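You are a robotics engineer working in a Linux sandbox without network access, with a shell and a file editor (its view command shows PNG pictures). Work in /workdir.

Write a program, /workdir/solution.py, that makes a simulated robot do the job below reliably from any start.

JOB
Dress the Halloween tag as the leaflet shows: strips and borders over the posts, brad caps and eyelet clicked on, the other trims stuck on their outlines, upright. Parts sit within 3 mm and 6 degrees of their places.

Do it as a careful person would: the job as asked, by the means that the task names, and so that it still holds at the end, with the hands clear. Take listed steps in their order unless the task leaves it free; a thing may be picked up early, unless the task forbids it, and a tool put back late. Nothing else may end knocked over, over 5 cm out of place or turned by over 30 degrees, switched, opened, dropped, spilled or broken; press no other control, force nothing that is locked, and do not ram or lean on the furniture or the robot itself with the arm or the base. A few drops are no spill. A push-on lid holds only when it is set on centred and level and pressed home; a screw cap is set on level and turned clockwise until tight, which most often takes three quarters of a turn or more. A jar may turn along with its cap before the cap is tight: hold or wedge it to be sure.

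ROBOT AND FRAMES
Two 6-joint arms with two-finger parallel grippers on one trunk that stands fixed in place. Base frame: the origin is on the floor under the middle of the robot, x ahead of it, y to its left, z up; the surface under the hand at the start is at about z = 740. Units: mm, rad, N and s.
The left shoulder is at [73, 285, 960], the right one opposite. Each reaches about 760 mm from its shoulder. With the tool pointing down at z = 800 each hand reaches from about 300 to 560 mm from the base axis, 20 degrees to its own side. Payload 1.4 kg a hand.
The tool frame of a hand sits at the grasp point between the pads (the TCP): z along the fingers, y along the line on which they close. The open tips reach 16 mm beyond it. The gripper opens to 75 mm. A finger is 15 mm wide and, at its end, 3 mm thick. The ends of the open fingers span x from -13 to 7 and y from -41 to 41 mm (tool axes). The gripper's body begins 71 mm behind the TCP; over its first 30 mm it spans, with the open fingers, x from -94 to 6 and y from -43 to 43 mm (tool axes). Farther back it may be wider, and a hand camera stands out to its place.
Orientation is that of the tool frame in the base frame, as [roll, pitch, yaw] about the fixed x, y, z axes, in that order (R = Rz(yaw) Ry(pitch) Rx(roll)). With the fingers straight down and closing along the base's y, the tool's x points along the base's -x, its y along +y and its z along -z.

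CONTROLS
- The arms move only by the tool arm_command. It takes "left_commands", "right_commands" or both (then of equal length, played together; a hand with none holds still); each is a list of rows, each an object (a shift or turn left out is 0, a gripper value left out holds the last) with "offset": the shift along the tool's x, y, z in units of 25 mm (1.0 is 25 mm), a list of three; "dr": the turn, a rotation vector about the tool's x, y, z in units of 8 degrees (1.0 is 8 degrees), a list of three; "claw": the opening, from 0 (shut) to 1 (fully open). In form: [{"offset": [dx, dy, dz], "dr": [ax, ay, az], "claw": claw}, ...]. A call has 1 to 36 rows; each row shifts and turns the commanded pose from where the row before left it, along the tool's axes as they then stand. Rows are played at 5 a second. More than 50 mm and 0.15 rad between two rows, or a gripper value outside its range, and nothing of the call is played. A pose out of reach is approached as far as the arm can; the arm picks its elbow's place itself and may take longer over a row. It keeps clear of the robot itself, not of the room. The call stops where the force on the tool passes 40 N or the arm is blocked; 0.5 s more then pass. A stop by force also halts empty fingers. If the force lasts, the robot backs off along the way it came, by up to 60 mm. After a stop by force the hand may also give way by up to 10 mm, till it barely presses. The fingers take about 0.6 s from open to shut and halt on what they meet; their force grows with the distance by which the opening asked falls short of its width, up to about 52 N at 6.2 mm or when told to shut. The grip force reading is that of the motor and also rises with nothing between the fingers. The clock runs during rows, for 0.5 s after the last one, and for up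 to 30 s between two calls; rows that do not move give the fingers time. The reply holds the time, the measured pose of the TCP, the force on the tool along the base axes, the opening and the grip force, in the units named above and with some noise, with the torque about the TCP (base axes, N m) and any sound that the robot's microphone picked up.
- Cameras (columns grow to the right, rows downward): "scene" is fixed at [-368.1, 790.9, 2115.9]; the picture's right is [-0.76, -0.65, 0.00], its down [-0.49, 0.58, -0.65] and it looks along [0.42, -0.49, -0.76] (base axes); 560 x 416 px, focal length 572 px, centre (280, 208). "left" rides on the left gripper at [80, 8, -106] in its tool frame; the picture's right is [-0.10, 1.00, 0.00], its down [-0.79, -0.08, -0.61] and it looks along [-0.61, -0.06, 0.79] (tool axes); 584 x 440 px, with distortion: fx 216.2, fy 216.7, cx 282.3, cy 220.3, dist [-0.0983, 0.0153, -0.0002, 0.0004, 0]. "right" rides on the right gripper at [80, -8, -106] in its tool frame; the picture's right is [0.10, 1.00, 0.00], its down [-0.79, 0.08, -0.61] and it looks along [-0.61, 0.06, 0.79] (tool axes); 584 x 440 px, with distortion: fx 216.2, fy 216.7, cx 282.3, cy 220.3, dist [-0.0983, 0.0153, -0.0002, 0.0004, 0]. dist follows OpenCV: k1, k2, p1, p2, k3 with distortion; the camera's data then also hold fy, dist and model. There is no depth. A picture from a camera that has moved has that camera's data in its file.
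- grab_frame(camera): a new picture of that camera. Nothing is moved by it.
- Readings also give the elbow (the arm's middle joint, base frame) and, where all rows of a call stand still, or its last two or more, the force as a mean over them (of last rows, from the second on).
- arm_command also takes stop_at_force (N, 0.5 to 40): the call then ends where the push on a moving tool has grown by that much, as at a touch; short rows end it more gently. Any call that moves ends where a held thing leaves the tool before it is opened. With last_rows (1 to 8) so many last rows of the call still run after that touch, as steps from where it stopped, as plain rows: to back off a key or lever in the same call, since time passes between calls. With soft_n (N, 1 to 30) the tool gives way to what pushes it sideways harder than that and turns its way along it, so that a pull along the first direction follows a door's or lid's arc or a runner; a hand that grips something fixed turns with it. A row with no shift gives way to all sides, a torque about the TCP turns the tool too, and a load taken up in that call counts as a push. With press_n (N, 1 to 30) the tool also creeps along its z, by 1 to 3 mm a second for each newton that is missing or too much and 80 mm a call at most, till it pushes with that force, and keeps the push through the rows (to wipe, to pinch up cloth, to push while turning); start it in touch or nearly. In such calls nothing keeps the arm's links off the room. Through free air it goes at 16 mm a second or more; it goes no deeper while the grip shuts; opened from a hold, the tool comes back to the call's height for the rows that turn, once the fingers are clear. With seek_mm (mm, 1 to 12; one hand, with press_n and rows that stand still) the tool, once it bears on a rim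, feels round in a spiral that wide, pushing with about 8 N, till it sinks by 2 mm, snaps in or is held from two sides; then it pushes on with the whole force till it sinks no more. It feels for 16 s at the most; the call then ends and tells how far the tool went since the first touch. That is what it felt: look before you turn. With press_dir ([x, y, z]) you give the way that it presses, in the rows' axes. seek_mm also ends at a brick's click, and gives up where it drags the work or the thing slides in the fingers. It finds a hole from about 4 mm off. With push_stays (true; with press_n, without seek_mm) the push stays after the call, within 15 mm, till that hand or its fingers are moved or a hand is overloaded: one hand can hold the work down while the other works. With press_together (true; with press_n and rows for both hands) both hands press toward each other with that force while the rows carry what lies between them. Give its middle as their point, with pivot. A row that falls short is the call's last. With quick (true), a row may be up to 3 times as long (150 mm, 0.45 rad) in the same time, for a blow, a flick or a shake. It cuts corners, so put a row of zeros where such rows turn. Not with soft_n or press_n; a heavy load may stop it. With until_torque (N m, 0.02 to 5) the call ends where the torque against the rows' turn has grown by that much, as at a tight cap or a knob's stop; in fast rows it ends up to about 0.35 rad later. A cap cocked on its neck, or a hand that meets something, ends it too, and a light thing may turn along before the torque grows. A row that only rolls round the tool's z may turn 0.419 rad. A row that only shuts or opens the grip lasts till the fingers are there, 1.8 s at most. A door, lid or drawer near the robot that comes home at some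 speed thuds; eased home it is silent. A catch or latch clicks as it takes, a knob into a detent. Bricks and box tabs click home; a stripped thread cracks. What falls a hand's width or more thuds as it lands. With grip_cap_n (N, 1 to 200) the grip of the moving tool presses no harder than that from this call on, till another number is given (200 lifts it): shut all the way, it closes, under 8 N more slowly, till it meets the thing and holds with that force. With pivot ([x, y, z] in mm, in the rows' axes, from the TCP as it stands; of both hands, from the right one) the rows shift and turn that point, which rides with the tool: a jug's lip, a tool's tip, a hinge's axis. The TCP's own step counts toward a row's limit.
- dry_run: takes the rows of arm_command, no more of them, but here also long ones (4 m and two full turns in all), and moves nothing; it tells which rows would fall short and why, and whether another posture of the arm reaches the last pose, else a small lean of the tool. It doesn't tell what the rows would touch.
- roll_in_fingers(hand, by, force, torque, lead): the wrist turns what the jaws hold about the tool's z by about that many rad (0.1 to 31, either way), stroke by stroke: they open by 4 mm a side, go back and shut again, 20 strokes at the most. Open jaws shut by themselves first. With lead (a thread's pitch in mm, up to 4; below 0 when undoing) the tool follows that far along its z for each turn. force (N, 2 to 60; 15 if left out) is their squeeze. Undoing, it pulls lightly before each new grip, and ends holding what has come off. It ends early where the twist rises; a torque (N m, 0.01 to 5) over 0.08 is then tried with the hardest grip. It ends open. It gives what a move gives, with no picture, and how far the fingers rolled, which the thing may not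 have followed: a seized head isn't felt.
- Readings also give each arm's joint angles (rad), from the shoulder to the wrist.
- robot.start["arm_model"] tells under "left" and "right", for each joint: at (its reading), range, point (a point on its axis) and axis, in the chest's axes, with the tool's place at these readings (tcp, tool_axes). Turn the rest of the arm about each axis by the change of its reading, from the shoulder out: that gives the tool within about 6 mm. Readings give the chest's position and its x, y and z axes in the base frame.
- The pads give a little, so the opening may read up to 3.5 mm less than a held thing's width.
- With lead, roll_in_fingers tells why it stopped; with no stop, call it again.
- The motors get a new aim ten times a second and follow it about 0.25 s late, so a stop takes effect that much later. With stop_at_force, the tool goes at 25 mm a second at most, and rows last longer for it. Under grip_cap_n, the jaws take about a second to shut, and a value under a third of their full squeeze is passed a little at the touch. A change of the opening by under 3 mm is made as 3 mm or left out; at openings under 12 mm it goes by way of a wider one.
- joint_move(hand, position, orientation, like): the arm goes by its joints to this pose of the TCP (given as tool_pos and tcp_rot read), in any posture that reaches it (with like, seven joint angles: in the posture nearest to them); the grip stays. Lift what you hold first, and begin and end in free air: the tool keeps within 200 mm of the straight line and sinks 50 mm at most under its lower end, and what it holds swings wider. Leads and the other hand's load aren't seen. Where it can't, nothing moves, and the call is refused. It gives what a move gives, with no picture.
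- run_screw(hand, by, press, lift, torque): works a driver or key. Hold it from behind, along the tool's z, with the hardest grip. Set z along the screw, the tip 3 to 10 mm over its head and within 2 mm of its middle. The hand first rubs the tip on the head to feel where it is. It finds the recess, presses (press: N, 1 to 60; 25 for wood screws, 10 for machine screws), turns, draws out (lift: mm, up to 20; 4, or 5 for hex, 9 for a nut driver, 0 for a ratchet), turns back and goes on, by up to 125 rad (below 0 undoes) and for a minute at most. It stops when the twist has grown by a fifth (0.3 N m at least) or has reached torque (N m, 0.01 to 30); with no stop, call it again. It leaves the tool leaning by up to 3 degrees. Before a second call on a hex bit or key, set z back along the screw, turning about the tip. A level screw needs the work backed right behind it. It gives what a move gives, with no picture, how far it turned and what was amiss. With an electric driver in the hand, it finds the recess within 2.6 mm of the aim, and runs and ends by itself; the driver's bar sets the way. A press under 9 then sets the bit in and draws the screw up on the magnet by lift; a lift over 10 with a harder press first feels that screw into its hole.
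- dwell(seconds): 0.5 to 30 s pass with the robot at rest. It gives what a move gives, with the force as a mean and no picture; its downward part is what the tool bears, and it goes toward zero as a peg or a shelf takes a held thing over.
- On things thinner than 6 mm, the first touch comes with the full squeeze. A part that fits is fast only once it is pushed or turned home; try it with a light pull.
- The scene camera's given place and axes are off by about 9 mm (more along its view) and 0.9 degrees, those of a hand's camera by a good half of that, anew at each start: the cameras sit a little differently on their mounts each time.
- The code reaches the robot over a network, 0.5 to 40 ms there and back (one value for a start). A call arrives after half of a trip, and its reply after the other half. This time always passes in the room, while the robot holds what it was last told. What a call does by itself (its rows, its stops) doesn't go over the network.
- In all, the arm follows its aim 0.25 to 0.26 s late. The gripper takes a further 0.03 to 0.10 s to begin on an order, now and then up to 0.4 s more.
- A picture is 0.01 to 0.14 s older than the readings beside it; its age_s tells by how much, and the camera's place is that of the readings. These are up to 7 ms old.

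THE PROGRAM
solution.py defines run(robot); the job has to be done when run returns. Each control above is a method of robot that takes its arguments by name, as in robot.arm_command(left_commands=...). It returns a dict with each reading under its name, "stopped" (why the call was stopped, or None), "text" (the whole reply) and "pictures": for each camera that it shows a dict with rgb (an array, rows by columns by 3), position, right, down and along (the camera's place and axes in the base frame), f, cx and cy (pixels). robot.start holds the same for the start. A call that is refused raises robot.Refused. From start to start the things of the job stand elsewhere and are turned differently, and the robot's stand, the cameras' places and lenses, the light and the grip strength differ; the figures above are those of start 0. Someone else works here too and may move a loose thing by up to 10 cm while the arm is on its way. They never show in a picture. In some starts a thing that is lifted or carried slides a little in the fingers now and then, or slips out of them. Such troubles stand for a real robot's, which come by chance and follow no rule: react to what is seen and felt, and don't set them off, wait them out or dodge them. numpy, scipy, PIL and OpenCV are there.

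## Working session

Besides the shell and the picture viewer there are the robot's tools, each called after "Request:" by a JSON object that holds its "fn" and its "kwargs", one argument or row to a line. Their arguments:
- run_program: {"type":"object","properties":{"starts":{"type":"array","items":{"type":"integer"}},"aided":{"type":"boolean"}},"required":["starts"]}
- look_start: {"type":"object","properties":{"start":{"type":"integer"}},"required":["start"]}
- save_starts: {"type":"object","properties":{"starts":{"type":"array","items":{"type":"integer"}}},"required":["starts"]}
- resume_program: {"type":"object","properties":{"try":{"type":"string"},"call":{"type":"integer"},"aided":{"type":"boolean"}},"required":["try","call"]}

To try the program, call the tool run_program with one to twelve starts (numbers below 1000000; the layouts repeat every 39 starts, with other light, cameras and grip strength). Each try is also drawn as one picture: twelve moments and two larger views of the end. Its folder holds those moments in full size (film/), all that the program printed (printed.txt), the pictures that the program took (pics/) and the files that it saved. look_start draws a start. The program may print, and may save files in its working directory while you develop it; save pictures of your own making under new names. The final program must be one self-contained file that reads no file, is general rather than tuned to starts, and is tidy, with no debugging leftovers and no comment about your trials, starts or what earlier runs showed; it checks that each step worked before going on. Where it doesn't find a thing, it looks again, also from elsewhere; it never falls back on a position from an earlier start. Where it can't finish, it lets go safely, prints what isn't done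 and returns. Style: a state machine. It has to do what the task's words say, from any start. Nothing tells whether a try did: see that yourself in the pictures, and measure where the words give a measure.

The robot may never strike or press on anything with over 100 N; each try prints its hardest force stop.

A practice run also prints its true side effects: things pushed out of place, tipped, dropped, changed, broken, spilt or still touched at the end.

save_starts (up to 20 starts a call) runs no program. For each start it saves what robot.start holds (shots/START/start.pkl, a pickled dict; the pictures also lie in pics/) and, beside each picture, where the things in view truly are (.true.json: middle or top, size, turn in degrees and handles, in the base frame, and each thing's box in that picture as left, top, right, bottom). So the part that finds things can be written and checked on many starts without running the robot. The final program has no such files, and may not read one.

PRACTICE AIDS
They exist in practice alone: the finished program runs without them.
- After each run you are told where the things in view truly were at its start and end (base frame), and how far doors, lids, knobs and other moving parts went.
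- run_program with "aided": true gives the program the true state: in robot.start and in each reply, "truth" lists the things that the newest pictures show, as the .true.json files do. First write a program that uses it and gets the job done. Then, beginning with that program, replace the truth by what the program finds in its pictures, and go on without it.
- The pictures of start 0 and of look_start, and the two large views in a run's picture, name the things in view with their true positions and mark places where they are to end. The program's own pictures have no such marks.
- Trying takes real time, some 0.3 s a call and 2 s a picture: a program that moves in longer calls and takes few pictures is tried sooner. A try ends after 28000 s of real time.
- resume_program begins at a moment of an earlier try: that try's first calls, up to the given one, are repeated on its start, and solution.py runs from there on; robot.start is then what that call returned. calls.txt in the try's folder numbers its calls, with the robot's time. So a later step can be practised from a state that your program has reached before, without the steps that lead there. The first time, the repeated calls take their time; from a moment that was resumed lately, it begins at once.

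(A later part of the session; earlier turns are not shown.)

```bash
cd /workdir && ls -la . src dev tools && wc -l src/*.py dev/*.py && cat src/a_geometry.py src/b_kit.py
```

```text
.:
total 44
drwxr-xr-x 10 agent agent 4096 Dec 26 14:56 .
drwxr-xr-x 22 root  root  4096 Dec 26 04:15 ..
drwxr-xr-x  2 agent agent 4096 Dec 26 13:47 dev
drwxr-xr-x  2 agent agent 4096 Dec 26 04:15 pics
drwxr-xr-x 70 agent agent 4096 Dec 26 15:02 runs
drwxr-xr-x 41 agent agent 4096 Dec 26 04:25 shots
-rw-r--r--  1 agent agent  958 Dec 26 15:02 solution.py
drwxr-xr-x  2 agent agent 4096 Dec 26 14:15 src
drwxr-xr-x  3 agent agent 4096 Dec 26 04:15 start0
drwxr-xr-x  3 agent agent 4096 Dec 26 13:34 tmp
drwxr-xr-x  3 agent agent 4096 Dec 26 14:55 tools

dev:
total 100
drwxr-xr-x  2 agent agent  4096 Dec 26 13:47 .
drwxr-xr-x 10 agent agent  4096 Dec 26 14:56 ..
-rw-r--r--  1 agent agent  2393 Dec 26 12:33 e10.py
-rw-r--r--  1 agent agent   928 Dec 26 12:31 e11.py
-rw-r--r--  1 agent agent  3619 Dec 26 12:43 e12.py
-rw-r--r--  1 agent agent  1176 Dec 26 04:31 e2.py
-rw-r--r--  1 agent agent  1837 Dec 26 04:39 e3.py
-rw-r--r--  1 agent agent   958 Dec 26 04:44 e4.py
-rw-r--r--  1 agent agent  1806 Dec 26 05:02 e5.py
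-rw-r--r--  1 agent agent   850 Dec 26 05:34 e6.py
-rw-r--r--  1 agent agent  4662 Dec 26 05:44 e7.py
-rw-r--r--  1 agent agent  2821 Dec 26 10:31 e8.py
-rw-r--r--  1 agent agent  2850 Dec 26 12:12 e9.py
-rw-r--r--  1 agent agent 18224 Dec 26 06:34 state.py
-rw-r--r--  1 agent agent  6322 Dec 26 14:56 trace.py
-rw-r--r--  1 agent agent  1047 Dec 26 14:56 x1.py
-rw-r--r--  1 agent agent  4171 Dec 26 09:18 x2.py
-rw-r--r--  1 agent agent  2763 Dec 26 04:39 xlib.py

src:
total 120
drwxr-xr-x  2 agent agent  4096 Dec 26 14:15 .
drwxr-xr-x 10 agent agent  4096 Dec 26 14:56 ..
-rw-r--r--  1 agent agent  4815 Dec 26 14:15 a_geometry.py
-rw-r--r--  1 agent agent 11863 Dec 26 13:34 b_kit.py
-rw-r--r--  1 agent agent 18279 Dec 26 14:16 c_vision.py
-rw-r--r--  1 agent agent 14147 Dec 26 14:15 d_arm.py
-rw-r--r--  1 agent agent  6708 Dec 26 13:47 e_room.py
-rw-r--r--  1 agent agent 10091 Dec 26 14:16 f_bench.py
-rw-r--r--  1 agent agent 15647 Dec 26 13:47 g_plan.py
-rw-r--r--  1 agent agent 19384 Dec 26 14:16 h_job.py

tools:
total 208
drwxr-xr-x  3 agent agent 4096 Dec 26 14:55 .
drwxr-xr-x 10 agent agent 4096 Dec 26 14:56 ..
drwxr-xr-x  2 agent agent 4096 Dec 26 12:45 __pycache__
-rw-r--r--  1 agent agent 1418 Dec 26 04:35 ba.py
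-rw-r--r--  1 agent agent 3892 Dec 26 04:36 ba2.py
-rw-r--r--  1 agent agent 1201 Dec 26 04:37 ba3.py
-rw-r--r--  1 agent agent 1697 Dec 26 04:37 ba4.py
-rw-r--r--  1 agent agent  603 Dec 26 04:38 ba5.py
-rw-r--r--  1 agent agent  530 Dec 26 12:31 c1.py
-rw-r--r--  1 agent agent 1255 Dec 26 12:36 c2.py
-rw-r--r--  1 agent agent 1920 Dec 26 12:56 col.py
-rw-r--r--  1 agent agent  216 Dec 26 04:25 crop.py
-rw-r--r--  1 agent agent  989 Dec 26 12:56 data.py
-rw-r--r--  1 agent agent 1214 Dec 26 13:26 f1.py
-rw-r--r--  1 agent agent  558 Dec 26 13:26 f2.py
-rw-r--r--  1 agent agent 3813 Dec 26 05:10 fing.py
-rw-r--r--  1 agent agent  488 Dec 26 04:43 fr.py
-rw-r--r--  1 agent agent  388 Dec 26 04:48 fr2.py
-rw-r--r--  1 agent agent  726 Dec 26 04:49 fr3.py
-rw-r--r--  1 agent agent 2652 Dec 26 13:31 g1.py
-rw-r--r--  1 agent agent  940 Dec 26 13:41 g2.py
-rw-r--r--  1 agent agent 2390 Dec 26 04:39 kfit.py
-rw-r--r--  1 agent agent 2167 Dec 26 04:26 kin.py
-rw-r--r--  1 agent agent  842 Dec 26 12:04 lay.py
-rw-r--r--  1 agent agent 3034 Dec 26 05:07 lib.py
-rw-r--r--  1 agent agent  478 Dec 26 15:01 m1.py
-rw-r--r--  1 agent agent  831 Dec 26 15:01 m2.py
-rw-r--r--  1 agent agent 1059 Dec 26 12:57 m3.py
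-rw-r--r--  1 agent agent  736 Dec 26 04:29 mont.py
-rw-r--r--  1 agent agent 1340 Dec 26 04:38 mos.py
-rw-r--r--  1 agent agent 1541 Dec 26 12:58 p1.py
-rw-r--r--  1 agent agent 2859 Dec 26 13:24 p2.py
-rw-r--r--  1 agent agent  759 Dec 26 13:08 p3.py
-rw-r--r--  1 agent agent  818 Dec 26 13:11 p4.py
-rw-r--r--  1 agent agent  964 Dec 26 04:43 plt.py
-rw-r--r--  1 agent agent  653 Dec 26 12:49 r1.py
-rw-r--r--  1 agent agent 1219 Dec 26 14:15 rp.py
-rw-r--r--  1 agent agent  808 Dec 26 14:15 s1.py
-rw-r--r--  1 agent agent  507 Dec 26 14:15 s2.py
-rw-r--r--  1 agent agent  271 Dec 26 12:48 sc.py
-rw-r--r--  1 agent agent  556 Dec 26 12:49 show.py
-rw-r--r--  1 agent agent  583 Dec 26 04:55 t1.py
-rw-r--r--  1 agent agent  921 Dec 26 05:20 t2.py
-rw-r--r--  1 agent agent  650 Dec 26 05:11 t3.py
-rw-r--r--  1 agent agent  964 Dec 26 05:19 t4.py
-rw-r--r--  1 agent agent 1053 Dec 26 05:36 t5.py
-rw-r--r--  1 agent agent 1258 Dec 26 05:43 t6.py
-rw-r--r--  1 agent agent 1375 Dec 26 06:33 t7.py
-rw-r--r--  1 agent agent  718 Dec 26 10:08 t8.py
-rw-r--r--  1 agent agent  457 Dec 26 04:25 tab.py
-rw-r--r--  1 agent agent  403 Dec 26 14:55 tl.py
-rw-r--r--  1 agent agent 1842 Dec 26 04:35 vis.py
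   169 src/a_geometry.py
   215 src/b_kit.py
   315 src/c_vision.py
   284 src/d_arm.py
   121 src/e_room.py
   195 src/f_bench.py
   312 src/g_plan.py
   406 src/h_job.py
    39 dev/e10.py
    13 dev/e11.py
    53 dev/e12.py
    27 dev/e2.py
    32 dev/e3.py
    23 dev/e4.py
    31 dev/e5.py
    15 dev/e6.py
    68 dev/e7.py
    34 dev/e8.py
    40 dev/e9.py
     7 dev/state.py
    96 dev/trace.py
    21 dev/x1.py
    56 dev/x2.py
    55 dev/xlib.py
  2627 total
"""Dress the Halloween tag with two arms and their hand cameras.

All work is done in the tag's frame: the origin is the middle of its top face, x points
to the eyelet end, z up.  The tag's print tells each hand where it truly is; the kit's
parts are known by their shapes and prints and are looked for in the pictures.
Lengths are in mm, angles in rad unless a name says degrees, poses are 4 x 4 matrices.
"""
import contextlib
import enum
import functools
import itertools
import math
from dataclasses import dataclass, field, replace

import cv2
import numpy as np
from scipy.linalg import block_diag
from scipy.spatial import ConvexHull
from scipy.spatial.transform import Rotation

cv2.setNumThreads(1)

# ---------------------------------------------------------------- geometry

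EX, EY, EZ = np.eye(3)
DEG = math.pi / 180
NO_POINTS = np.zeros((0, 3))


def first(items):
    return items[0]


def rot(vector):
    return cv2.Rodrigues(np.asarray(vector, float))[0]


def rotvec(matrix):
    return Rotation.from_matrix(matrix[:3, :3]).as_rotvec()


def frame(position=(0, 0, 0), rotation=None):
    pose = np.eye(4)
    pose[:3, 3] = position
    if rotation is not None:
        pose[:3, :3] = rotation
    return pose


def flat(x, y, z, yaw=0.0):
    return frame((x, y, z), rot(EZ * yaw))


def inv(pose):
    return frame(-pose[:3, 3] @ pose[:3, :3], pose[:3, :3].T)


def carry(pose, points):
    return np.asarray(points, float) @ pose[:3, :3].T + pose[:3, 3]


def shifted(pose, by):
    return frame(by) @ pose


def about(point, vector):
    """The turn by a rotation vector about a point."""
    turn = rot(vector)
    return frame(point - turn @ point, turn)


def twist(six):
    return frame(six[:3], rot(six[3:]))


def untwist(pose):
    return np.r_[pose[:3, 3], rotvec(pose)]


def blend(a, b, share):
    turn = rot(rotvec(b[:3, :3] @ a[:3, :3].T) * share)
    return frame(a[:3, 3] + (b[:3, 3] - a[:3, 3]) * share, turn @ a[:3, :3])


def unit(vector):
    vector = np.asarray(vector, float)
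    return vector / (np.linalg.norm(vector, axis=-1, keepdims=True) + 1e-12)


def norm(vector):
    return float(np.linalg.norm(vector))


def angle_between(a, b):
    return math.acos(np.clip(unit(a) @ unit(b), -1, 1))


def yaw_of(pose):
    return math.atan2(pose[1, 0], pose[0, 0])


def spread(mm, degrees):
    """Covariance of a pose from the scatter of its place and its turn, one value or three each."""
    return np.diag(np.r_[np.ones(3) * mm, np.ones(3) * degrees * DEG] ** 2)


def ring(radius, count=24, centre=(0, 0)):
    angle = np.arange(count) * 2 * math.pi / count
    return np.c_[np.cos(angle), np.sin(angle)] * radius + centre


def box(x0, x1, y0, y1):
    return np.array([[x0, y0], [x1, y0], [x1, y1], [x0, y1]], float)


def mirrored(*numbers):
    """A closed outline from its half with y >= 0."""
    half = pairs(*numbers)
    return np.r_[half, [p * (1, -1) for p in half[::-1] if p[1] != 0]]


def union(*outlines):
    """The outline of several that overlap."""
    canvas = np.zeros((1400, 1400), np.uint8)
    for outline in outlines:
        cv2.fillPoly(canvas, [np.round(np.asarray(outline) * 10 + 700).astype(np.int32)], 1)
    contour = max(cv2.findContours(canvas, cv2.RETR_EXTERNAL, cv2.CHAIN_APPROX_NONE)[0], key=len)
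    return (cv2.approxPolyDP(contour, 1.5, True)[:, 0] - 700) / 10


def pairs(*numbers):
    return np.reshape(numbers, (-1, 2)).astype(float)


def at_height(outline, z):
    return np.c_[outline, np.full(len(outline), float(z))]


def prism(outline, z0, z1):
    return np.r_[at_height(outline, z0), at_height(outline, z1)]


def lathe(*profile):
    return np.concatenate([at_height(ring(radius, 32), z) for radius, z in profile])


class Solid:
    """A convex body."""

    def __init__(self, corners, tint=None):
        hull = ConvexHull(corners)
        self.corners = np.asarray(corners, float)[hull.vertices]
        self.planes = np.unique(hull.equations.round(5), axis=0)
        self.tint = tint
        self.centre = (self.corners.min(0) + self.corners.max(0)) / 2
        self.radius = np.linalg.norm(self.corners - self.centre, axis=1).max()

    def depth(self, points):
        """Distance outside the body (a lower bound near edges); negative inside."""
        return (points @ self.planes[:, :3].T + self.planes[:, 3]).max(-1)

    def hides(self, eye, points, margin=0.0):
        """Which of the points lie behind this body, grown by the margin, seen from the eye."""
        start = self.planes[:, :3] @ eye + self.planes[:, 3] - margin
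        slope = (points - eye) @ self.planes[:, :3].T
        cross = -start / np.where(abs(slope) < 1e-9, 1e-9, slope)
        enter = np.where(slope < 0, cross, 0).max(1)
        leave = np.where(slope >= 0, cross, 1).min(1)
        return (enter < leave) & (enter < 1)


# ---------------------------------------------------------------- the kit

TABLE_Z, BOARD_Z, STAND_Z = -13.0, -5.0, 3.0        # heights in the tag's frame
BOARD, TABLE_FRONT = box(-180, 150, -330, 330), -228.0

# Tints: the change of log colour (r, g, b) from outside a patch to inside it.
LIGHT, DARK = np.array([1, 1, 1]) / 3, np.array([-1, -1, -1]) / 3
GOLD, ORANGE, RED = np.array([0, 0.6, -0.6]), np.array([0.7, -0.3, -0.4]), np.array([1.0, 0, 0])
PURPLE, GREEN = np.array([0, -0.8, 0.8]), np.array([-1.0, 1.0, 0])
CREAM, GREY = np.array([0, 0.5, 0.5]), np.array([-0.5, -0.9, 1.4])
# Hues: log r/g and log g/b, less those of the board.
GOLD_HUE, ORANGE_HUE, PURPLE_HUE, GREEN_HUE = HUES = (0.04, 0.8), (0.35, 0.38), (0.1, -0.75), (-0.47, 0.42)
NO_PROBES = np.zeros((0, 14))


def probe_rows(points, along, outward, tint, width=0.0, room=99.0):
    """Probes: place, direction along and out of the edge, tint, width (lines only), free room beside it."""
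    return np.c_[points, along, outward, np.tile(np.r_[tint, width, room], (len(points), 1))]


def edge(outline, z, tint, pitch=2.0, **kind):
    """Probes round a closed outline at height z."""
    outline = np.asarray(outline, np.float32)
    if cv2.contourArea(outline, oriented=True) < 0:
        outline = outline[::-1]
    outline = at_height(np.r_[outline, outline[:1]], z)
    sides = np.diff(outline, axis=0)
    run = np.r_[0, np.cumsum(np.linalg.norm(sides, axis=1))]
    count = max(6, round(run[-1] / pitch))
    marks = (np.arange(count) + 0.5) / count * run[-1]
    points = np.stack([np.interp(marks, run, outline[:, k]) for k in range(3)], 1)
    along = unit(sides)[np.searchsorted(run, marks) - 1]
    return probe_rows(points, along, np.cross(along, EZ), tint, **kind)


def dots(centres, size, room):
    points = at_height(centres, 0)
    return np.concatenate([probe_rows(points, np.tile(a, (len(points), 1)), np.tile(b, (len(points), 1)),
                                      LIGHT, size, room) for a, b in ((EX, EY), (EY, EX))])


class Shape:
    """What a thing looks like.

    marks, beneath: edges on its top and on its underside; rim: the top edge of a wall that reaches
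    down to the foot; solids: convex bodies that are known by their outline.
    """

    def __init__(self, marks=(), rim=(), beneath=(), solids=(), contrast=0.15, facing_up=True, foot=0.0):
        self.marks, self.rim, self.beneath = (np.concatenate([NO_PROBES, *rows]) for rows in (marks, rim, beneath))
        self.solids, self.contrast, self.facing_up, self.foot = solids, contrast, facing_up, foot


@dataclass(eq=False)
class Kind:
    """A sort of part.  Its own frame lies at the middle of its underside, x toward the tag's top."""
    name: str
    shape: Shape
    outline: np.ndarray
    height: float
    grips: list = field(default_factory=list)       # x, y, heading of the closing line (degrees), width
    hue: tuple = None                               # its strongest colour
    bodies: list = None                             # the room that it takes, as convex bodies
    wall: tuple = None                              # the heights between which the pads can hold it
    tips: float = 2.0                               # how far the fingertips stay above its underside
    squeeze: float = 15.0                           # N
    anchors: np.ndarray = None                      # the points that must meet their place: holes, stem or corners

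    def __post_init__(self):
        self.bodies = self.bodies or [Solid(prism(self.outline, 0, self.height))]
        self.corners = np.concatenate([body.corners for body in self.bodies])
        self.radius = float(np.linalg.norm(self.outline, axis=1).max())
        self.round = not self.grips
        self.middle = EZ * self.height / 2
        self.wall = self.wall or (0, self.height)
        if self.anchors is None:
            self.anchors = np.zeros((1, 3)) if self.round else at_height(ring(self.radius * 0.7, 4), 0)

    def filling(self):
        """Points all through the part."""
        axes = [np.arange(low, high, 2.0) for low, high in zip(self.corners.min(0), self.corners.max(0))]
        grid = np.stack(np.meshgrid(*axes), -1).reshape(-1, 3)
        return np.concatenate([self.corners, *(grid[body.depth(grid) < 0.01] for body in self.bodies)])


TAG_OUTLINE = mirrored(120, 36, 96, 60, -120, 60)
POSTS, POST_HEIGHT, EYELET_HOLE = pairs(76, 50, 76, -50, -100, 50, -100, -50), 11.5, (104, 0)
STARS = np.array([(11 * i, 11 * j + 5.5 * (i % 2)) for i in range(-10, 11) for j in range(-5, 6 - i % 2)])
STARS = STARS[STARS[:, 0] + abs(STARS[:, 1]) < 150]
PLAQUE = mirrored(14.1, 0, 11.9, 17.5, 0, 15.0, -11.9, 17.5, -14.1, 0)
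BOTTLE = mirrored(17.4, 6, 15.7, 10.2, 11.5, 11.8, -3.5, 11.8, -7.6, 10.2, -9.3, 6, -9.8, 3, -15.5, 3, -16.2, 5,
                  -17.6, 5)[:, ::-1]
TAG_LINES = [box(7, 59, -37.1, 37.1), PLAQUE + (-20, 20.5), BOTTLE + (-20, -20.5),
             *(ring(11.1, 32, (-59, y)) for y in (28, 0, -28))]
TAG = Shape([*(edge(line, 0, LIGHT, 4, width=1.0, room=12) for line in TAG_LINES), dots(STARS, 3.0, 4.5)],
            [edge(TAG_OUTLINE, 0, DARK, 6)], contrast=0.07, foot=BOARD_Z)
TAG_BODY = Shape([edge(TAG_OUTLINE, 0, DARK, 6)], contrast=0.12)


def holes(*centres):
    return [edge(ring(2.85, 16, centre), 3, DARK, 1.5, room=4) for centre in centres]


def strip_kind():
    outline = box(-102, 102, -7, 7)
    ends = edge(outline, 3, ORANGE, 1.5)
    shape = Shape(holes((88, 0), (-88, 0)), [edge(outline, 3, ORANGE, 4), ends[abs(ends[:, 0]) > 101]], contrast=0.1)
    return Kind("strip", shape, outline, 3, [(x, 0, 90, 14) for x in (0, -25, 25)], ORANGE_HUE, tips=-0.7,
                anchors=np.array([88 * EX, -88 * EX]))


def bone_kind():
    bone = union(pairs(-4.3, 7.6, 0.1, 8.8, 4.3, -7.6, -0.1, -8.8),
                 *(ring(2.9, 24, np.multiply(centre, side)) for centre in ((-0.5, 8.7), (-3.7, 7.8)) for side in (1, -1)))
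    outline = union(box(-7.5, 7.5, -60, 60), *(ring(5, 24, (x, y * 8.9)) for x in (-5, 5) for y in range(-4, 5)))
    shape = Shape([*(edge(bone + (0, y), 3, LIGHT, room=4) for y in (27, 0, -27)), *holes((0, 50), (0, -50))],
                  [edge(outline, 3, -RED, 2.5)])
    return Kind("bone border", shape, outline, 3, [(0, y, 0, 20) for y in (0, 18, -18, 31, -31)], PURPLE_HUE, tips=-1.0,
                anchors=np.array([50 * EY, -50 * EY]))


def pumpkin_kind():
    wide = mirrored(4.2, 0, 3.6, 5.8, 0.3, 9.3, -4, 10.6, -8, 9.7, -11.2, 6.6, -12.3, 0)
    tall = mirrored(7.4, 0, 7.1, 4, 4, 7, -2, 8.4, -7, 7.6, -11, 4.7, -12.3, 0)
    outline = np.r_[pairs(15.3, -29, 13.7, 15, 10.5, 36), mirrored(6.6, 38, 6.6, 60, -9.2, 60, -9.2, 40, -14.3, 40)]
    rim = edge(outline, 3, -RED, 2.5)
    bodies = np.concatenate([edge(body + (0, y), 3, RED, room=5)
                             for body, y in ((wide, 28.6), (tall, 9.5), (wide, -9.4), (tall, -28.7))])
    clear = (abs(bodies[:, 7]) < 0.8) | (abs(bodies[:, 1]) > 35)
    eyes = [edge(ring(1, 12) * (2.6, 1.5) + (-0.1, y), 3, -RED, room=3) for y in (12.5, 6.4, -25.6, -31.6)]
    shape = Shape([bodies[clear], *eyes, *holes((0, 50), (0, -50))], [rim[abs(rim[:, 1]) > 41]])
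    return Kind("pumpkin border", shape, outline, 3, [(0, y, 0, 29) for y in (9, -29)], ORANGE_HUE, tips=-1.0,
                anchors=np.array([50 * EY, -50 * EY]))


def cat_kind():
    cat = pairs(7.8, -13.2, 5.2, -16.3, 5.3, -20, 7.8, -23.3, 0, -23.8, -3.4, -22, -7, -25, -12, -26.2, -17.7, -25.3,
                -18, -27.3, -21.1, -27.3, -21.1, -11.2, -17.7, -11.2, -17.4, -12.7, -12, -11.8, -7, -13, -3.5, -15.4, 0, -12.8)
    moon = pairs(21, 22.3, 21, 26.5, 18, 30.6, 13, 32.2, 8, 30.7, 5, 26.5, 4.7, 23, 5.8, 20, 8.3, 17.4, 7.8, 22, 10, 25.3,
                 14, 26.7, 18, 25.6)
    outline = box(-27, 27, -38, 38)
    shape = Shape([edge(cat, 5, DARK, 1.5), edge(moon, 5, LIGHT, 3, room=4), edge(box(-24.6, 24.6, -35.4, 35.4), 5, -ORANGE, 4)],
                  [edge(outline, 5, ORANGE, 4)], contrast=0.1)
    return Kind("cat picture", shape, outline, 5, [(0, y, 0, 54) for y in (0, 14, -14, 26, -26)], ORANGE_HUE, tips=1.5)


def bat_kind():
    outline = mirrored(6, 2.7, 3.3, 3, 3.3, 6, 5.5, 9, -0.5, 17.5, -1, 12.7, -4.5, 10.2, -3.3, 7.3, -5.7, 4.2, -6.1, 0)
    shape = Shape(rim=[edge(outline, 7, DARK, 1.2)], contrast=0.25, foot=2.5)
    return Kind("bat", shape, outline, 7, [(0, 0, 0, 12), (0, 0, 90, 35)])


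def label_kind(name, face, tint, grips, hue=None):
    outline = face * (np.ptp(face, axis=0) + 1.8) / np.ptp(face, axis=0)
    return Kind(name, Shape([edge(face, 7, tint, 1.5)], contrast=0.25), outline, 7, grips, hue)


def rosette_kind(name, tint, hue):
    shape = Shape([edge(ring(4.55), 12, CREAM, 1.2, room=6)], solids=[Solid(lathe((11.6, 3), (11.6, 10.5)), tint)])
    return Kind(name, shape, ring(11.6), 13, hue=hue, wall=(3, 11), tips=3.5,
                bodies=[Solid(lathe((8.5, 0), (11.6, 3), (11.6, 10.5), (4.5, 13)))])


def cap_kind():
    body = Solid(lathe((7.8, 0), (7.8, 7.5), (6.3, 10.1), (3.5, 11.5), (0.1, 12)), GOLD)
    shape = Shape(beneath=[edge(ring(2.9), 0, DARK, 1.2, room=4)], solids=[body])
    return Kind("brad cap", shape, ring(8), 12, hue=GOLD_HUE, bodies=[body], wall=(0, 9), tips=2.5, squeeze=30)


def eyelet_kind():
    solids = [Solid(lathe((8.8, 0), (8.8, 8)), GOLD), Solid(lathe((3.3, -4.5), (4.3, -3.3), (4.3, 0)), GOLD),
              Solid(lathe((2.6, 8.5), (9.3, 25)), GREY)]
    bodies = [*solids[:2], Solid(lathe((2.6, 8.5), (8.4, 25)))]
    return Kind("eyelet", Shape(solids=solids), ring(9), 8, hue=GOLD_HUE, bodies=bodies, tips=0.8, squeeze=25,
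                anchors=np.array([-4.5 * EZ]))


STRIP, BONES, PUMPKINS, CAT, BAT = strip_kind(), bone_kind(), pumpkin_kind(), cat_kind(), bat_kind()
POISON = label_kind("poison label", PLAQUE, LIGHT, [(0, 0, 0, 30), (0, 0, 90, 32)])
VENOM = label_kind("venom label", BOTTLE, np.array([0, 1.0, 0]), [(0, 4, 0, 25), (0, 0, 90, 37)], GREEN_HUE)
ROSETTES = [rosette_kind("orange rosette", ORANGE, ORANGE_HUE), rosette_kind("purple rosette", PURPLE, PURPLE_HUE),
            rosette_kind("green rosette", GREEN, GREEN_HUE)]
CAP, EYELET = cap_kind(), eyelet_kind()

# The hand, in the tool's frame, with y counted from a finger's inner face.
TIP, TIP_HALF_WIDTH = 14.8, 7.0
FINGER_EDGE = np.array([(6.5, 22.9, -50.0), (6.6, 15.6, -32.5), (6.4, 7.5, -13.0), (6.4, 5.1, 0.3), (6.5, 2.6, 14.0),
                        (5.3, 0.4, 14.9), (-4.4, 0.0, 14.1), (-17.1, 0.1, 0.4), (-30.1, 1.0, -14.2), (-43.4, 1.9, -28.8)])
FINGER_CUTS = np.array([(TIP, -7, 7, 0, 3), (8, -12, 7, 0, 4), (0, -18, 7, 0, 5.3), (-13, -32, 7, 0.5, 8),
                        (-32, -60, 7, 1, 16), (-43, -92, 8, 2, 21), (-66, -92, 11, 3, 24)])     # z, x range, y range
FINGER_SOLIDS = [[Solid(np.concatenate([at_height(box(*cut[1:]) * (1, side), cut[0]) for cut in cuts]))
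                  for cuts in (FINGER_CUTS[:4], FINGER_CUTS[3:])] for side in (1, -1)]
HAND_BODY = Solid(prism(box(-94, 11, -45, 45), -190, -64))
CAMERA_BODY = Solid(prism(box(66, 102, -24, 24), -138, -97))


def finger_shape(gap):
    """The outlines that the two fingers show to their own camera."""
    groups = []
    for side in (1, -1):
        corners = (FINGER_EDGE + EY * gap / 2) * (1, side, 1)
        for a, b in zip(corners, corners[1:]):
            count = 2 + int(norm(b - a) / 3.5)
            points = a + (b - a) * (np.arange(count)[:, None] + 0.5) / count
            along = np.tile(unit(b - a), (count, 1))
            groups.append(probe_rows(points, along, -side * unit(np.cross(along, points - (80, 0, -106))), DARK))
    return Shape(groups, contrast=0.25, facing_up=False)


def hand_blockers(tool, gap):
    return [(HAND_BODY, tool)] + [(solid, tool @ frame(EY * side * gap / 2))
                                  for side, solids in zip((1, -1), FINGER_SOLIDS) for solid in solids]
```

```bash
cd /workdir && cat src/d_arm.py
```

```text
# ---------------------------------------------------------------- one arm

JOINT_LOW = np.array([-2.583, -1.536, 0.035, -1.536, 0.035, -2.059])
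JOINT_HIGH = np.array([3.019, 2.059, 3.054, 1.536, 3.107, 2.059])
UPPER_ARM, FOREARM, ELBOW_BEND, WRIST, TOOL = 264.0, 252.24, 0.2402, 74.0, np.array([44.0, 0.0, 166.3])
ELBOW_LEAST = 0.55                                      # a straighter arm cannot be steered
TRAIL = np.array([2.8, 11.5, 3.5, 3, 4.5, 3.8]) * 1e-3  # how far friction holds each joint behind its aim
RELUCTANCE = np.array([50, 170, 50, 40, 40, 15])        # mm per rad: fine steering spares the stickiest joint
STIFFNESS = np.array([80, 80, 80, 10, 10, 10]) * 1e3    # N mm per rad
FULL_GAP = 75.0
TAG_GUESS = (465.0, 30.0, 753.0)                        # the middle of the work area, in the base frame
FINGERTIP = np.array([(0, 0, TIP)])

# What the readings do not tell: one vector of errors, learnt from pictures of the tag.
OFFSET, PLAY, SAG, BASE, MOUNT = slice(0, 6), slice(6, 12), slice(12, 15), slice(15, 21), slice(21, 27)
ERROR_SIZES = np.r_[[0.04] * 6, [0.0015] * 6, [0.004] * 3, [80, 80, 10], [0.02, 0.02, 0.08], [3.5, 3.5, 6], [0.006] * 3]


def spin(axis, angle):
    c, s = math.cos(angle), math.sin(angle)
    return np.array([[[1, 0, 0], [0, c, -s], [0, s, c]], [[c, 0, s], [0, 1, 0], [-s, 0, c]],
                     [[c, -s, 0], [s, c, 0], [0, 0, 1]]][axis])


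def tool_turn(yaw, tilt=0.0, roll=0.0):
    """Fingers down, then leant: tilt swings them away from the camera, roll lowers one of them."""
    return spin(2, yaw) @ spin(0, roll) @ spin(1, -tilt) @ np.diag([-1.0, 1.0, -1.0])


def links(sign, q):
    """The tool's pose in the base frame, and each joint's axis and a point on it."""
    turn = spin(2, sign * q[0])
    points, axes = [np.array([60.0, -300.0 * sign, 960.0])], [sign * EZ] + [turn[:, 1]] * 3
    points.append(points[0] + 20 * turn[:, 0])
    for angle, link in zip(q[1:4], ((0, 0, UPPER_ARM), (-60, 0, 245), (0, 0, WRIST))):
        turn = turn @ spin(1, angle)
        points.append(points[-1] + turn @ link)
    axes.append(sign * turn[:, 0])
    turn = turn @ spin(0, sign * (q[4] - math.pi / 2)) @ spin(2, sign * q[5])
    return frame(points[-1] + turn @ TOOL, turn), np.array(axes + [sign * turn[:, 2]]), np.array(points + points[-1:])


def joints_of(sign, pose):
    """Joint angles for a tool pose in the base frame, or None when the arm is too short."""
    wrist = pose[:3, 3] - pose[:3, :3] @ TOOL - (60.0, -300.0 * sign, 960.0)
    heading = math.atan2(wrist[1], wrist[0])
    turn = spin(2, -heading) @ pose[:3, :3]
    pitch = (math.atan2(turn[0, 2], turn[2, 2]) + 1) % (2 * math.pi) - 1
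    out, up = math.hypot(wrist[0], wrist[1]) - WRIST * math.sin(pitch) - 20, wrist[2] - WRIST * math.cos(pitch)
    bend = (out * out + up * up - UPPER_ARM ** 2 - FOREARM ** 2) / (2 * UPPER_ARM * FOREARM)
    if abs(bend) > 1:
        return None
    elbow = math.acos(bend)
    shoulder = math.atan2(out, up) - math.atan2(FOREARM * math.sin(elbow), UPPER_ARM + FOREARM * bend)
    return np.array([sign * heading, shoulder, elbow + ELBOW_BEND, pitch - shoulder - elbow - ELBOW_BEND,
                     math.pi / 2 - sign * math.asin(np.clip(turn[1, 2], -1, 1)),
                     sign * math.atan2(turn[1, 0], turn[1, 1])])


def weight_on_joints(q):
    """Rough gravity torque on shoulder, elbow and wrist, N m."""
    lean = np.sin(np.cumsum(q[1:4]) - (0, ELBOW_BEND, 0))
    return np.cumsum((lean * (8.5, 5.0, 1.0))[::-1])[::-1]


@functools.lru_cache(64)
def about_shoulder(sign, *six):
    hub = frame((60.0, -300.0 * sign, 960.0))
    return hub @ twist(np.array(six)) @ inv(hub)


def camera_given(picture):
    u, _, v = np.linalg.svd(np.array([picture["right"], picture["down"], picture["along"]]).T)
    return frame(picture["position"], u @ v)


class Setback(Exception):
    """Something has not gone as planned."""


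class Arm:
    """Moves one hand to true poses in the tag's frame, and learns its own errors from what it sees."""

    def __init__(self, robot, side):
        self.robot, self.side, self.sign = robot, side, -1 if side == "left" else 1
        self.errors, self.cov = np.zeros(len(ERROR_SIZES)), np.diag(ERROR_SIZES ** 2)
        self.from_base = inv(frame(TAG_GUESS))
        self.q, self.aim_known, self.parked, self.snapped = None, True, False, False
        self.note(robot.start)
        self.aim = self.q.copy()
        self.given_mount = inv(links(self.sign, self.q)[0]) @ camera_given(robot.start["pictures"][side])

    def note(self, reply):
        side = self.side
        self.reply = reply
        self.gap = reply[side + "_finger_gap"]
        self.snapped |= any(line.startswith("heard") and "snap" in line for line in reply.get("text", "").splitlines())
        self.moved_to(frame(reply[side + "_tool_pos"], Rotation.from_euler("xyz", reply[side + "_tcp_rot"]).as_matrix()))

    def moved_to(self, reading):
        """Take a new reading; the play of each joint is forgotten as it turns."""
        q = joints_of(self.sign, reading)
        if q is None:
            q = np.delete(self.reply[self.side + "_joint angles"], 2)
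        if self.q is not None:
            keep = np.ones(len(self.errors))
            keep[PLAY] = 0.9 * np.exp(-abs(q - self.q) / 0.3)
            self.errors *= keep
            self.cov = self.cov * np.outer(keep, keep) + np.diag((1 - keep ** 2) * ERROR_SIZES ** 2)
        self.q = q

    def joint_errors(self, q, errors):
        return errors[OFFSET] + errors[PLAY] + np.r_[0, errors[SAG] * weight_on_joints(q), 0, 0]

    def base(self, errors=None):
        """The base frame as this arm finds it."""
        return self.from_base @ about_shoulder(self.sign, *(self.errors if errors is None else errors)[BASE])

    def pose_at(self, q, errors=None):
        errors = self.errors if errors is None else errors
        return self.base(errors) @ links(self.sign, q + self.joint_errors(q, errors))[0]

    def mount(self, errors=None):
        return self.given_mount @ twist((self.errors if errors is None else errors)[MOUNT])

    @property
    def pose(self):
        return self.pose_at(self.q)

    def joints_for(self, pose, margin=0.0):
        """The readings at which the tool truly has this pose, or None where it is out of reach."""
        q = joints_of(self.sign, inv(self.base()) @ pose)
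        if q is None:
            return None
        q = q - self.joint_errors(q, self.errors)
        within = (q > JOINT_LOW + margin).all() and (q < JOINT_HIGH - margin).all() and q[2] > ELBOW_LEAST - 0.15 + 2 * margin
        return q if within else None

    def rates(self, points, q):
        """How points that ride with the tool move with each joint: points by axes by joints."""
        tool, axes, pivots = links(self.sign, q)
        return np.cross(axes, carry(tool, points)[:, None] - pivots).transpose(0, 2, 1)

    def camera(self, errors=None):
        return self.pose_at(self.q, errors) @ self.mount(errors)

    def doubt(self, place):
        """For a pose that follows from the errors: its rates of change with them, and its covariance."""
        back, steps = inv(place(self.errors)), ERROR_SIZES * 1e-3
        rate = np.array([untwist(back @ place(self.errors + step)) for step in np.diag(steps)]).T / steps
        return rate, rate @ self.cov @ rate.T + spread(0.1, 0.03)

    def learn(self, place, pose, cov):
        """Take in that such a pose has turned out to be this one, with this covariance."""
        rate, doubt = self.doubt(place)
        gain = self.cov @ rate.T @ np.linalg.inv(doubt)
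        for _ in range(3):
            self.errors = self.errors + gain @ untwist(inv(place(self.errors)) @ pose)
        self.cov = self.cov - gain @ (doubt - cov) @ gain.T

    def snap(self):
        picture = self.robot.grab_frame(camera=self.side)["pictures"][self.side]
        self.moved_to(camera_given(picture) @ inv(self.given_mount))
        view = View(picture)
        view.pose = self.camera()
        view.hand = hand_blockers(self.pose, self.gap)
        return view

    def see_fingers(self, picture):
        """Learn how the camera sits on its mount from the open fingers in its picture."""
        def place(errors):
            return inv(self.mount(errors))

        view, shape, doubt = View(picture), finger_shape(self.gap), self.doubt(place)[1]
        guess = place(self.errors)
        fit = max((view.fit(shape, guess, doubt, 14, frame(EZ * depth) @ guess) for depth in (0, -7, 7)),
                  key=lambda fit: fit.score)
        if fit.score > 0.45:
            self.learn(place, fit.pose, fit.cov)
        return fit.score > 0.45

    def see_tag(self, view, search=False, learn=True):
        """Correct the view's pose, and the errors, by the tag in the picture."""
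        def place(errors):
            return inv(self.camera(errors))

        doubt = self.doubt(place)[1]
        reach = np.clip(2 + 2 * math.sqrt(doubt[:3, :3].trace()), 4, 10)
        starts = [None]
        if search:
            starts += [view.fit(TAG_BODY, pose, spread(15, 4), 10).pose
                       for pose in view.scan(TAG_BODY, np.zeros(2), search, 0, np.arange(-15, 16, 3) * DEG, 3.0)]
        fit = max((view.fit(TAG, np.eye(4), doubt, reach if start is None else 4, start) for start in starts),
                  key=lambda fit: fit.count)
        if fit.score < 0.4 or fit.count < 40:
            return None
        correction = inv(fit.pose)
        if learn:
            self.learn(place, inv(correction @ view.pose), fit.cov)
        view.pose = correction @ view.pose
        view.hand = hand_blockers(view.pose @ inv(self.mount()), self.gap)
        return fit

    def row(self, start, end):
        step = untwist(inv(links(self.sign, start)[0]) @ links(self.sign, end)[0])
        return {"offset": (step[:3] / 25).tolist(), "dr": (step[3:] / (8 * DEG)).tolist()}

    def allows(self, goals):
        """Whether the robot itself would let the arm go through these joint angles."""
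        goals = [self.aim, *goals[::-1 - len(goals) // 36][::-1]]
        rows = [self.row(a, b) for a, b in zip(goals, goals[1:])]
        try:
            return "every row is in reach" in self.robot.dry_run(**{self.side + "_commands": rows})["text"]
        except self.robot.Refused:
            return False

    def play(self, aims, gap=None, **options):
        """Send the arm through these joint aims, as rows that keep within a row's limits."""
        rows, self.parked = [], False
        for aim in aims:
            whole = self.row(self.aim, aim)
            count = int(max(norm(whole["offset"]) / 1.7, norm(whole["dr"]) / 0.92, abs(aim - self.aim).max() / 0.16)) + 1
            steps = np.linspace(self.aim, aim, count + 1)
            rows += [self.row(a, b) for a, b in zip(steps, steps[1:])]
            self.aim = np.array(aim)
        if gap is not None:
            rows[0]["claw"] = float(np.clip(gap / FULL_GAP, 0, 1))
        for k in range(0, len(rows), 36):
            self.note(self.robot.arm_command(**{self.side + "_commands": rows[k:k + 36]}, **options))
            if self.reply["stopped"]:
                self.aim, self.aim_known = self.q.copy(), False
                raise Setback(self.reply["stopped"])

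    def renew_aim(self):
        """After a stop, tell the robot the aim in full.  For free air only."""
        if not self.aim_known:
            pose = links(self.sign, self.aim)[0]
            with contextlib.suppress(self.robot.Refused):
                self.note(self.robot.joint_move(hand=self.side, position=pose[:3, 3].tolist(),
                                                orientation=Rotation.from_matrix(pose[:3, :3]).as_euler("xyz").tolist()))
                self.aim_known = not self.reply["stopped"]

    def follow(self, goals, gap=None, rest=0):
        """Go through these joint angles, each joint aiming ahead by what its friction costs."""
        path = np.array([self.q, *goals])
        index = np.arange(len(path))
        ahead = path[np.minimum(index + 2, index[-1])] - path[np.maximum(index - 2, 0)]
        aims = path + TRAIL * np.clip(ahead / 3e-3, -1, 1)
        self.play([*aims, *[aims[-1]] * rest], gap)

    def glide(self, *poses, pitch=2.5, gap=None, rest=0):
        """Go straight from pose to pose, so many mm a row, as far as they are in reach."""
        goals = []
        for start, end in zip((self.pose, *poses), poses):
            count = int(max(norm(end[:3, 3] - start[:3, 3]) / pitch, norm(rotvec(inv(start) @ end)) / 0.06)) + 1
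            goals += [self.joints_for(blend(start, end, (k + 1) / count)) for k in range(count)]
        self.follow([q for q in goals if q is not None] or [self.q], gap, rest)

    def miss(self, pose, points):
        """How far points of the tool are from where this pose puts them: sideways and in height."""
        apart = carry(self.pose, points) - carry(pose, points)
        return np.linalg.norm(apart[:, :2], axis=1).max(), abs(apart[:, 2]).max()

    def steer(self, pose, points=FINGERTIP, sideways=1.0, height=1.0, tries=4):
        """Correct the pose in small steps until these points of the tool are close enough."""
        points = np.r_[points, points.mean(0) + 10 * np.r_[np.eye(3), -np.eye(3)]]
        for _ in range(tries):
            if (np.array(self.miss(pose, points[:-6])) < (sideways, height)).all():
                return
            wanted = (carry(pose, points) - carry(self.pose, points)).ravel()
            rates = (self.base()[:3, :3] @ self.rates(points, self.q)).reshape(-1, 6)
            step = np.linalg.solve(rates.T @ rates + np.diag(RELUCTANCE ** 2) * len(points), rates.T @ wanted)
            self.follow([self.q + step])

    def push(self, point, forces):
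        """Press down at this point of the tool with each force in turn: the soft joints are the spring."""
        give = -self.rates(np.array([point]), self.q)[0, 2] / STIFFNESS
        self.play([self.q + give * force for force in forces])

    def grip(self, gap, force=None):
        options = {} if force is None else {"grip_cap_n": force}
        self.play([self.aim] * 3, gap, **options)
```

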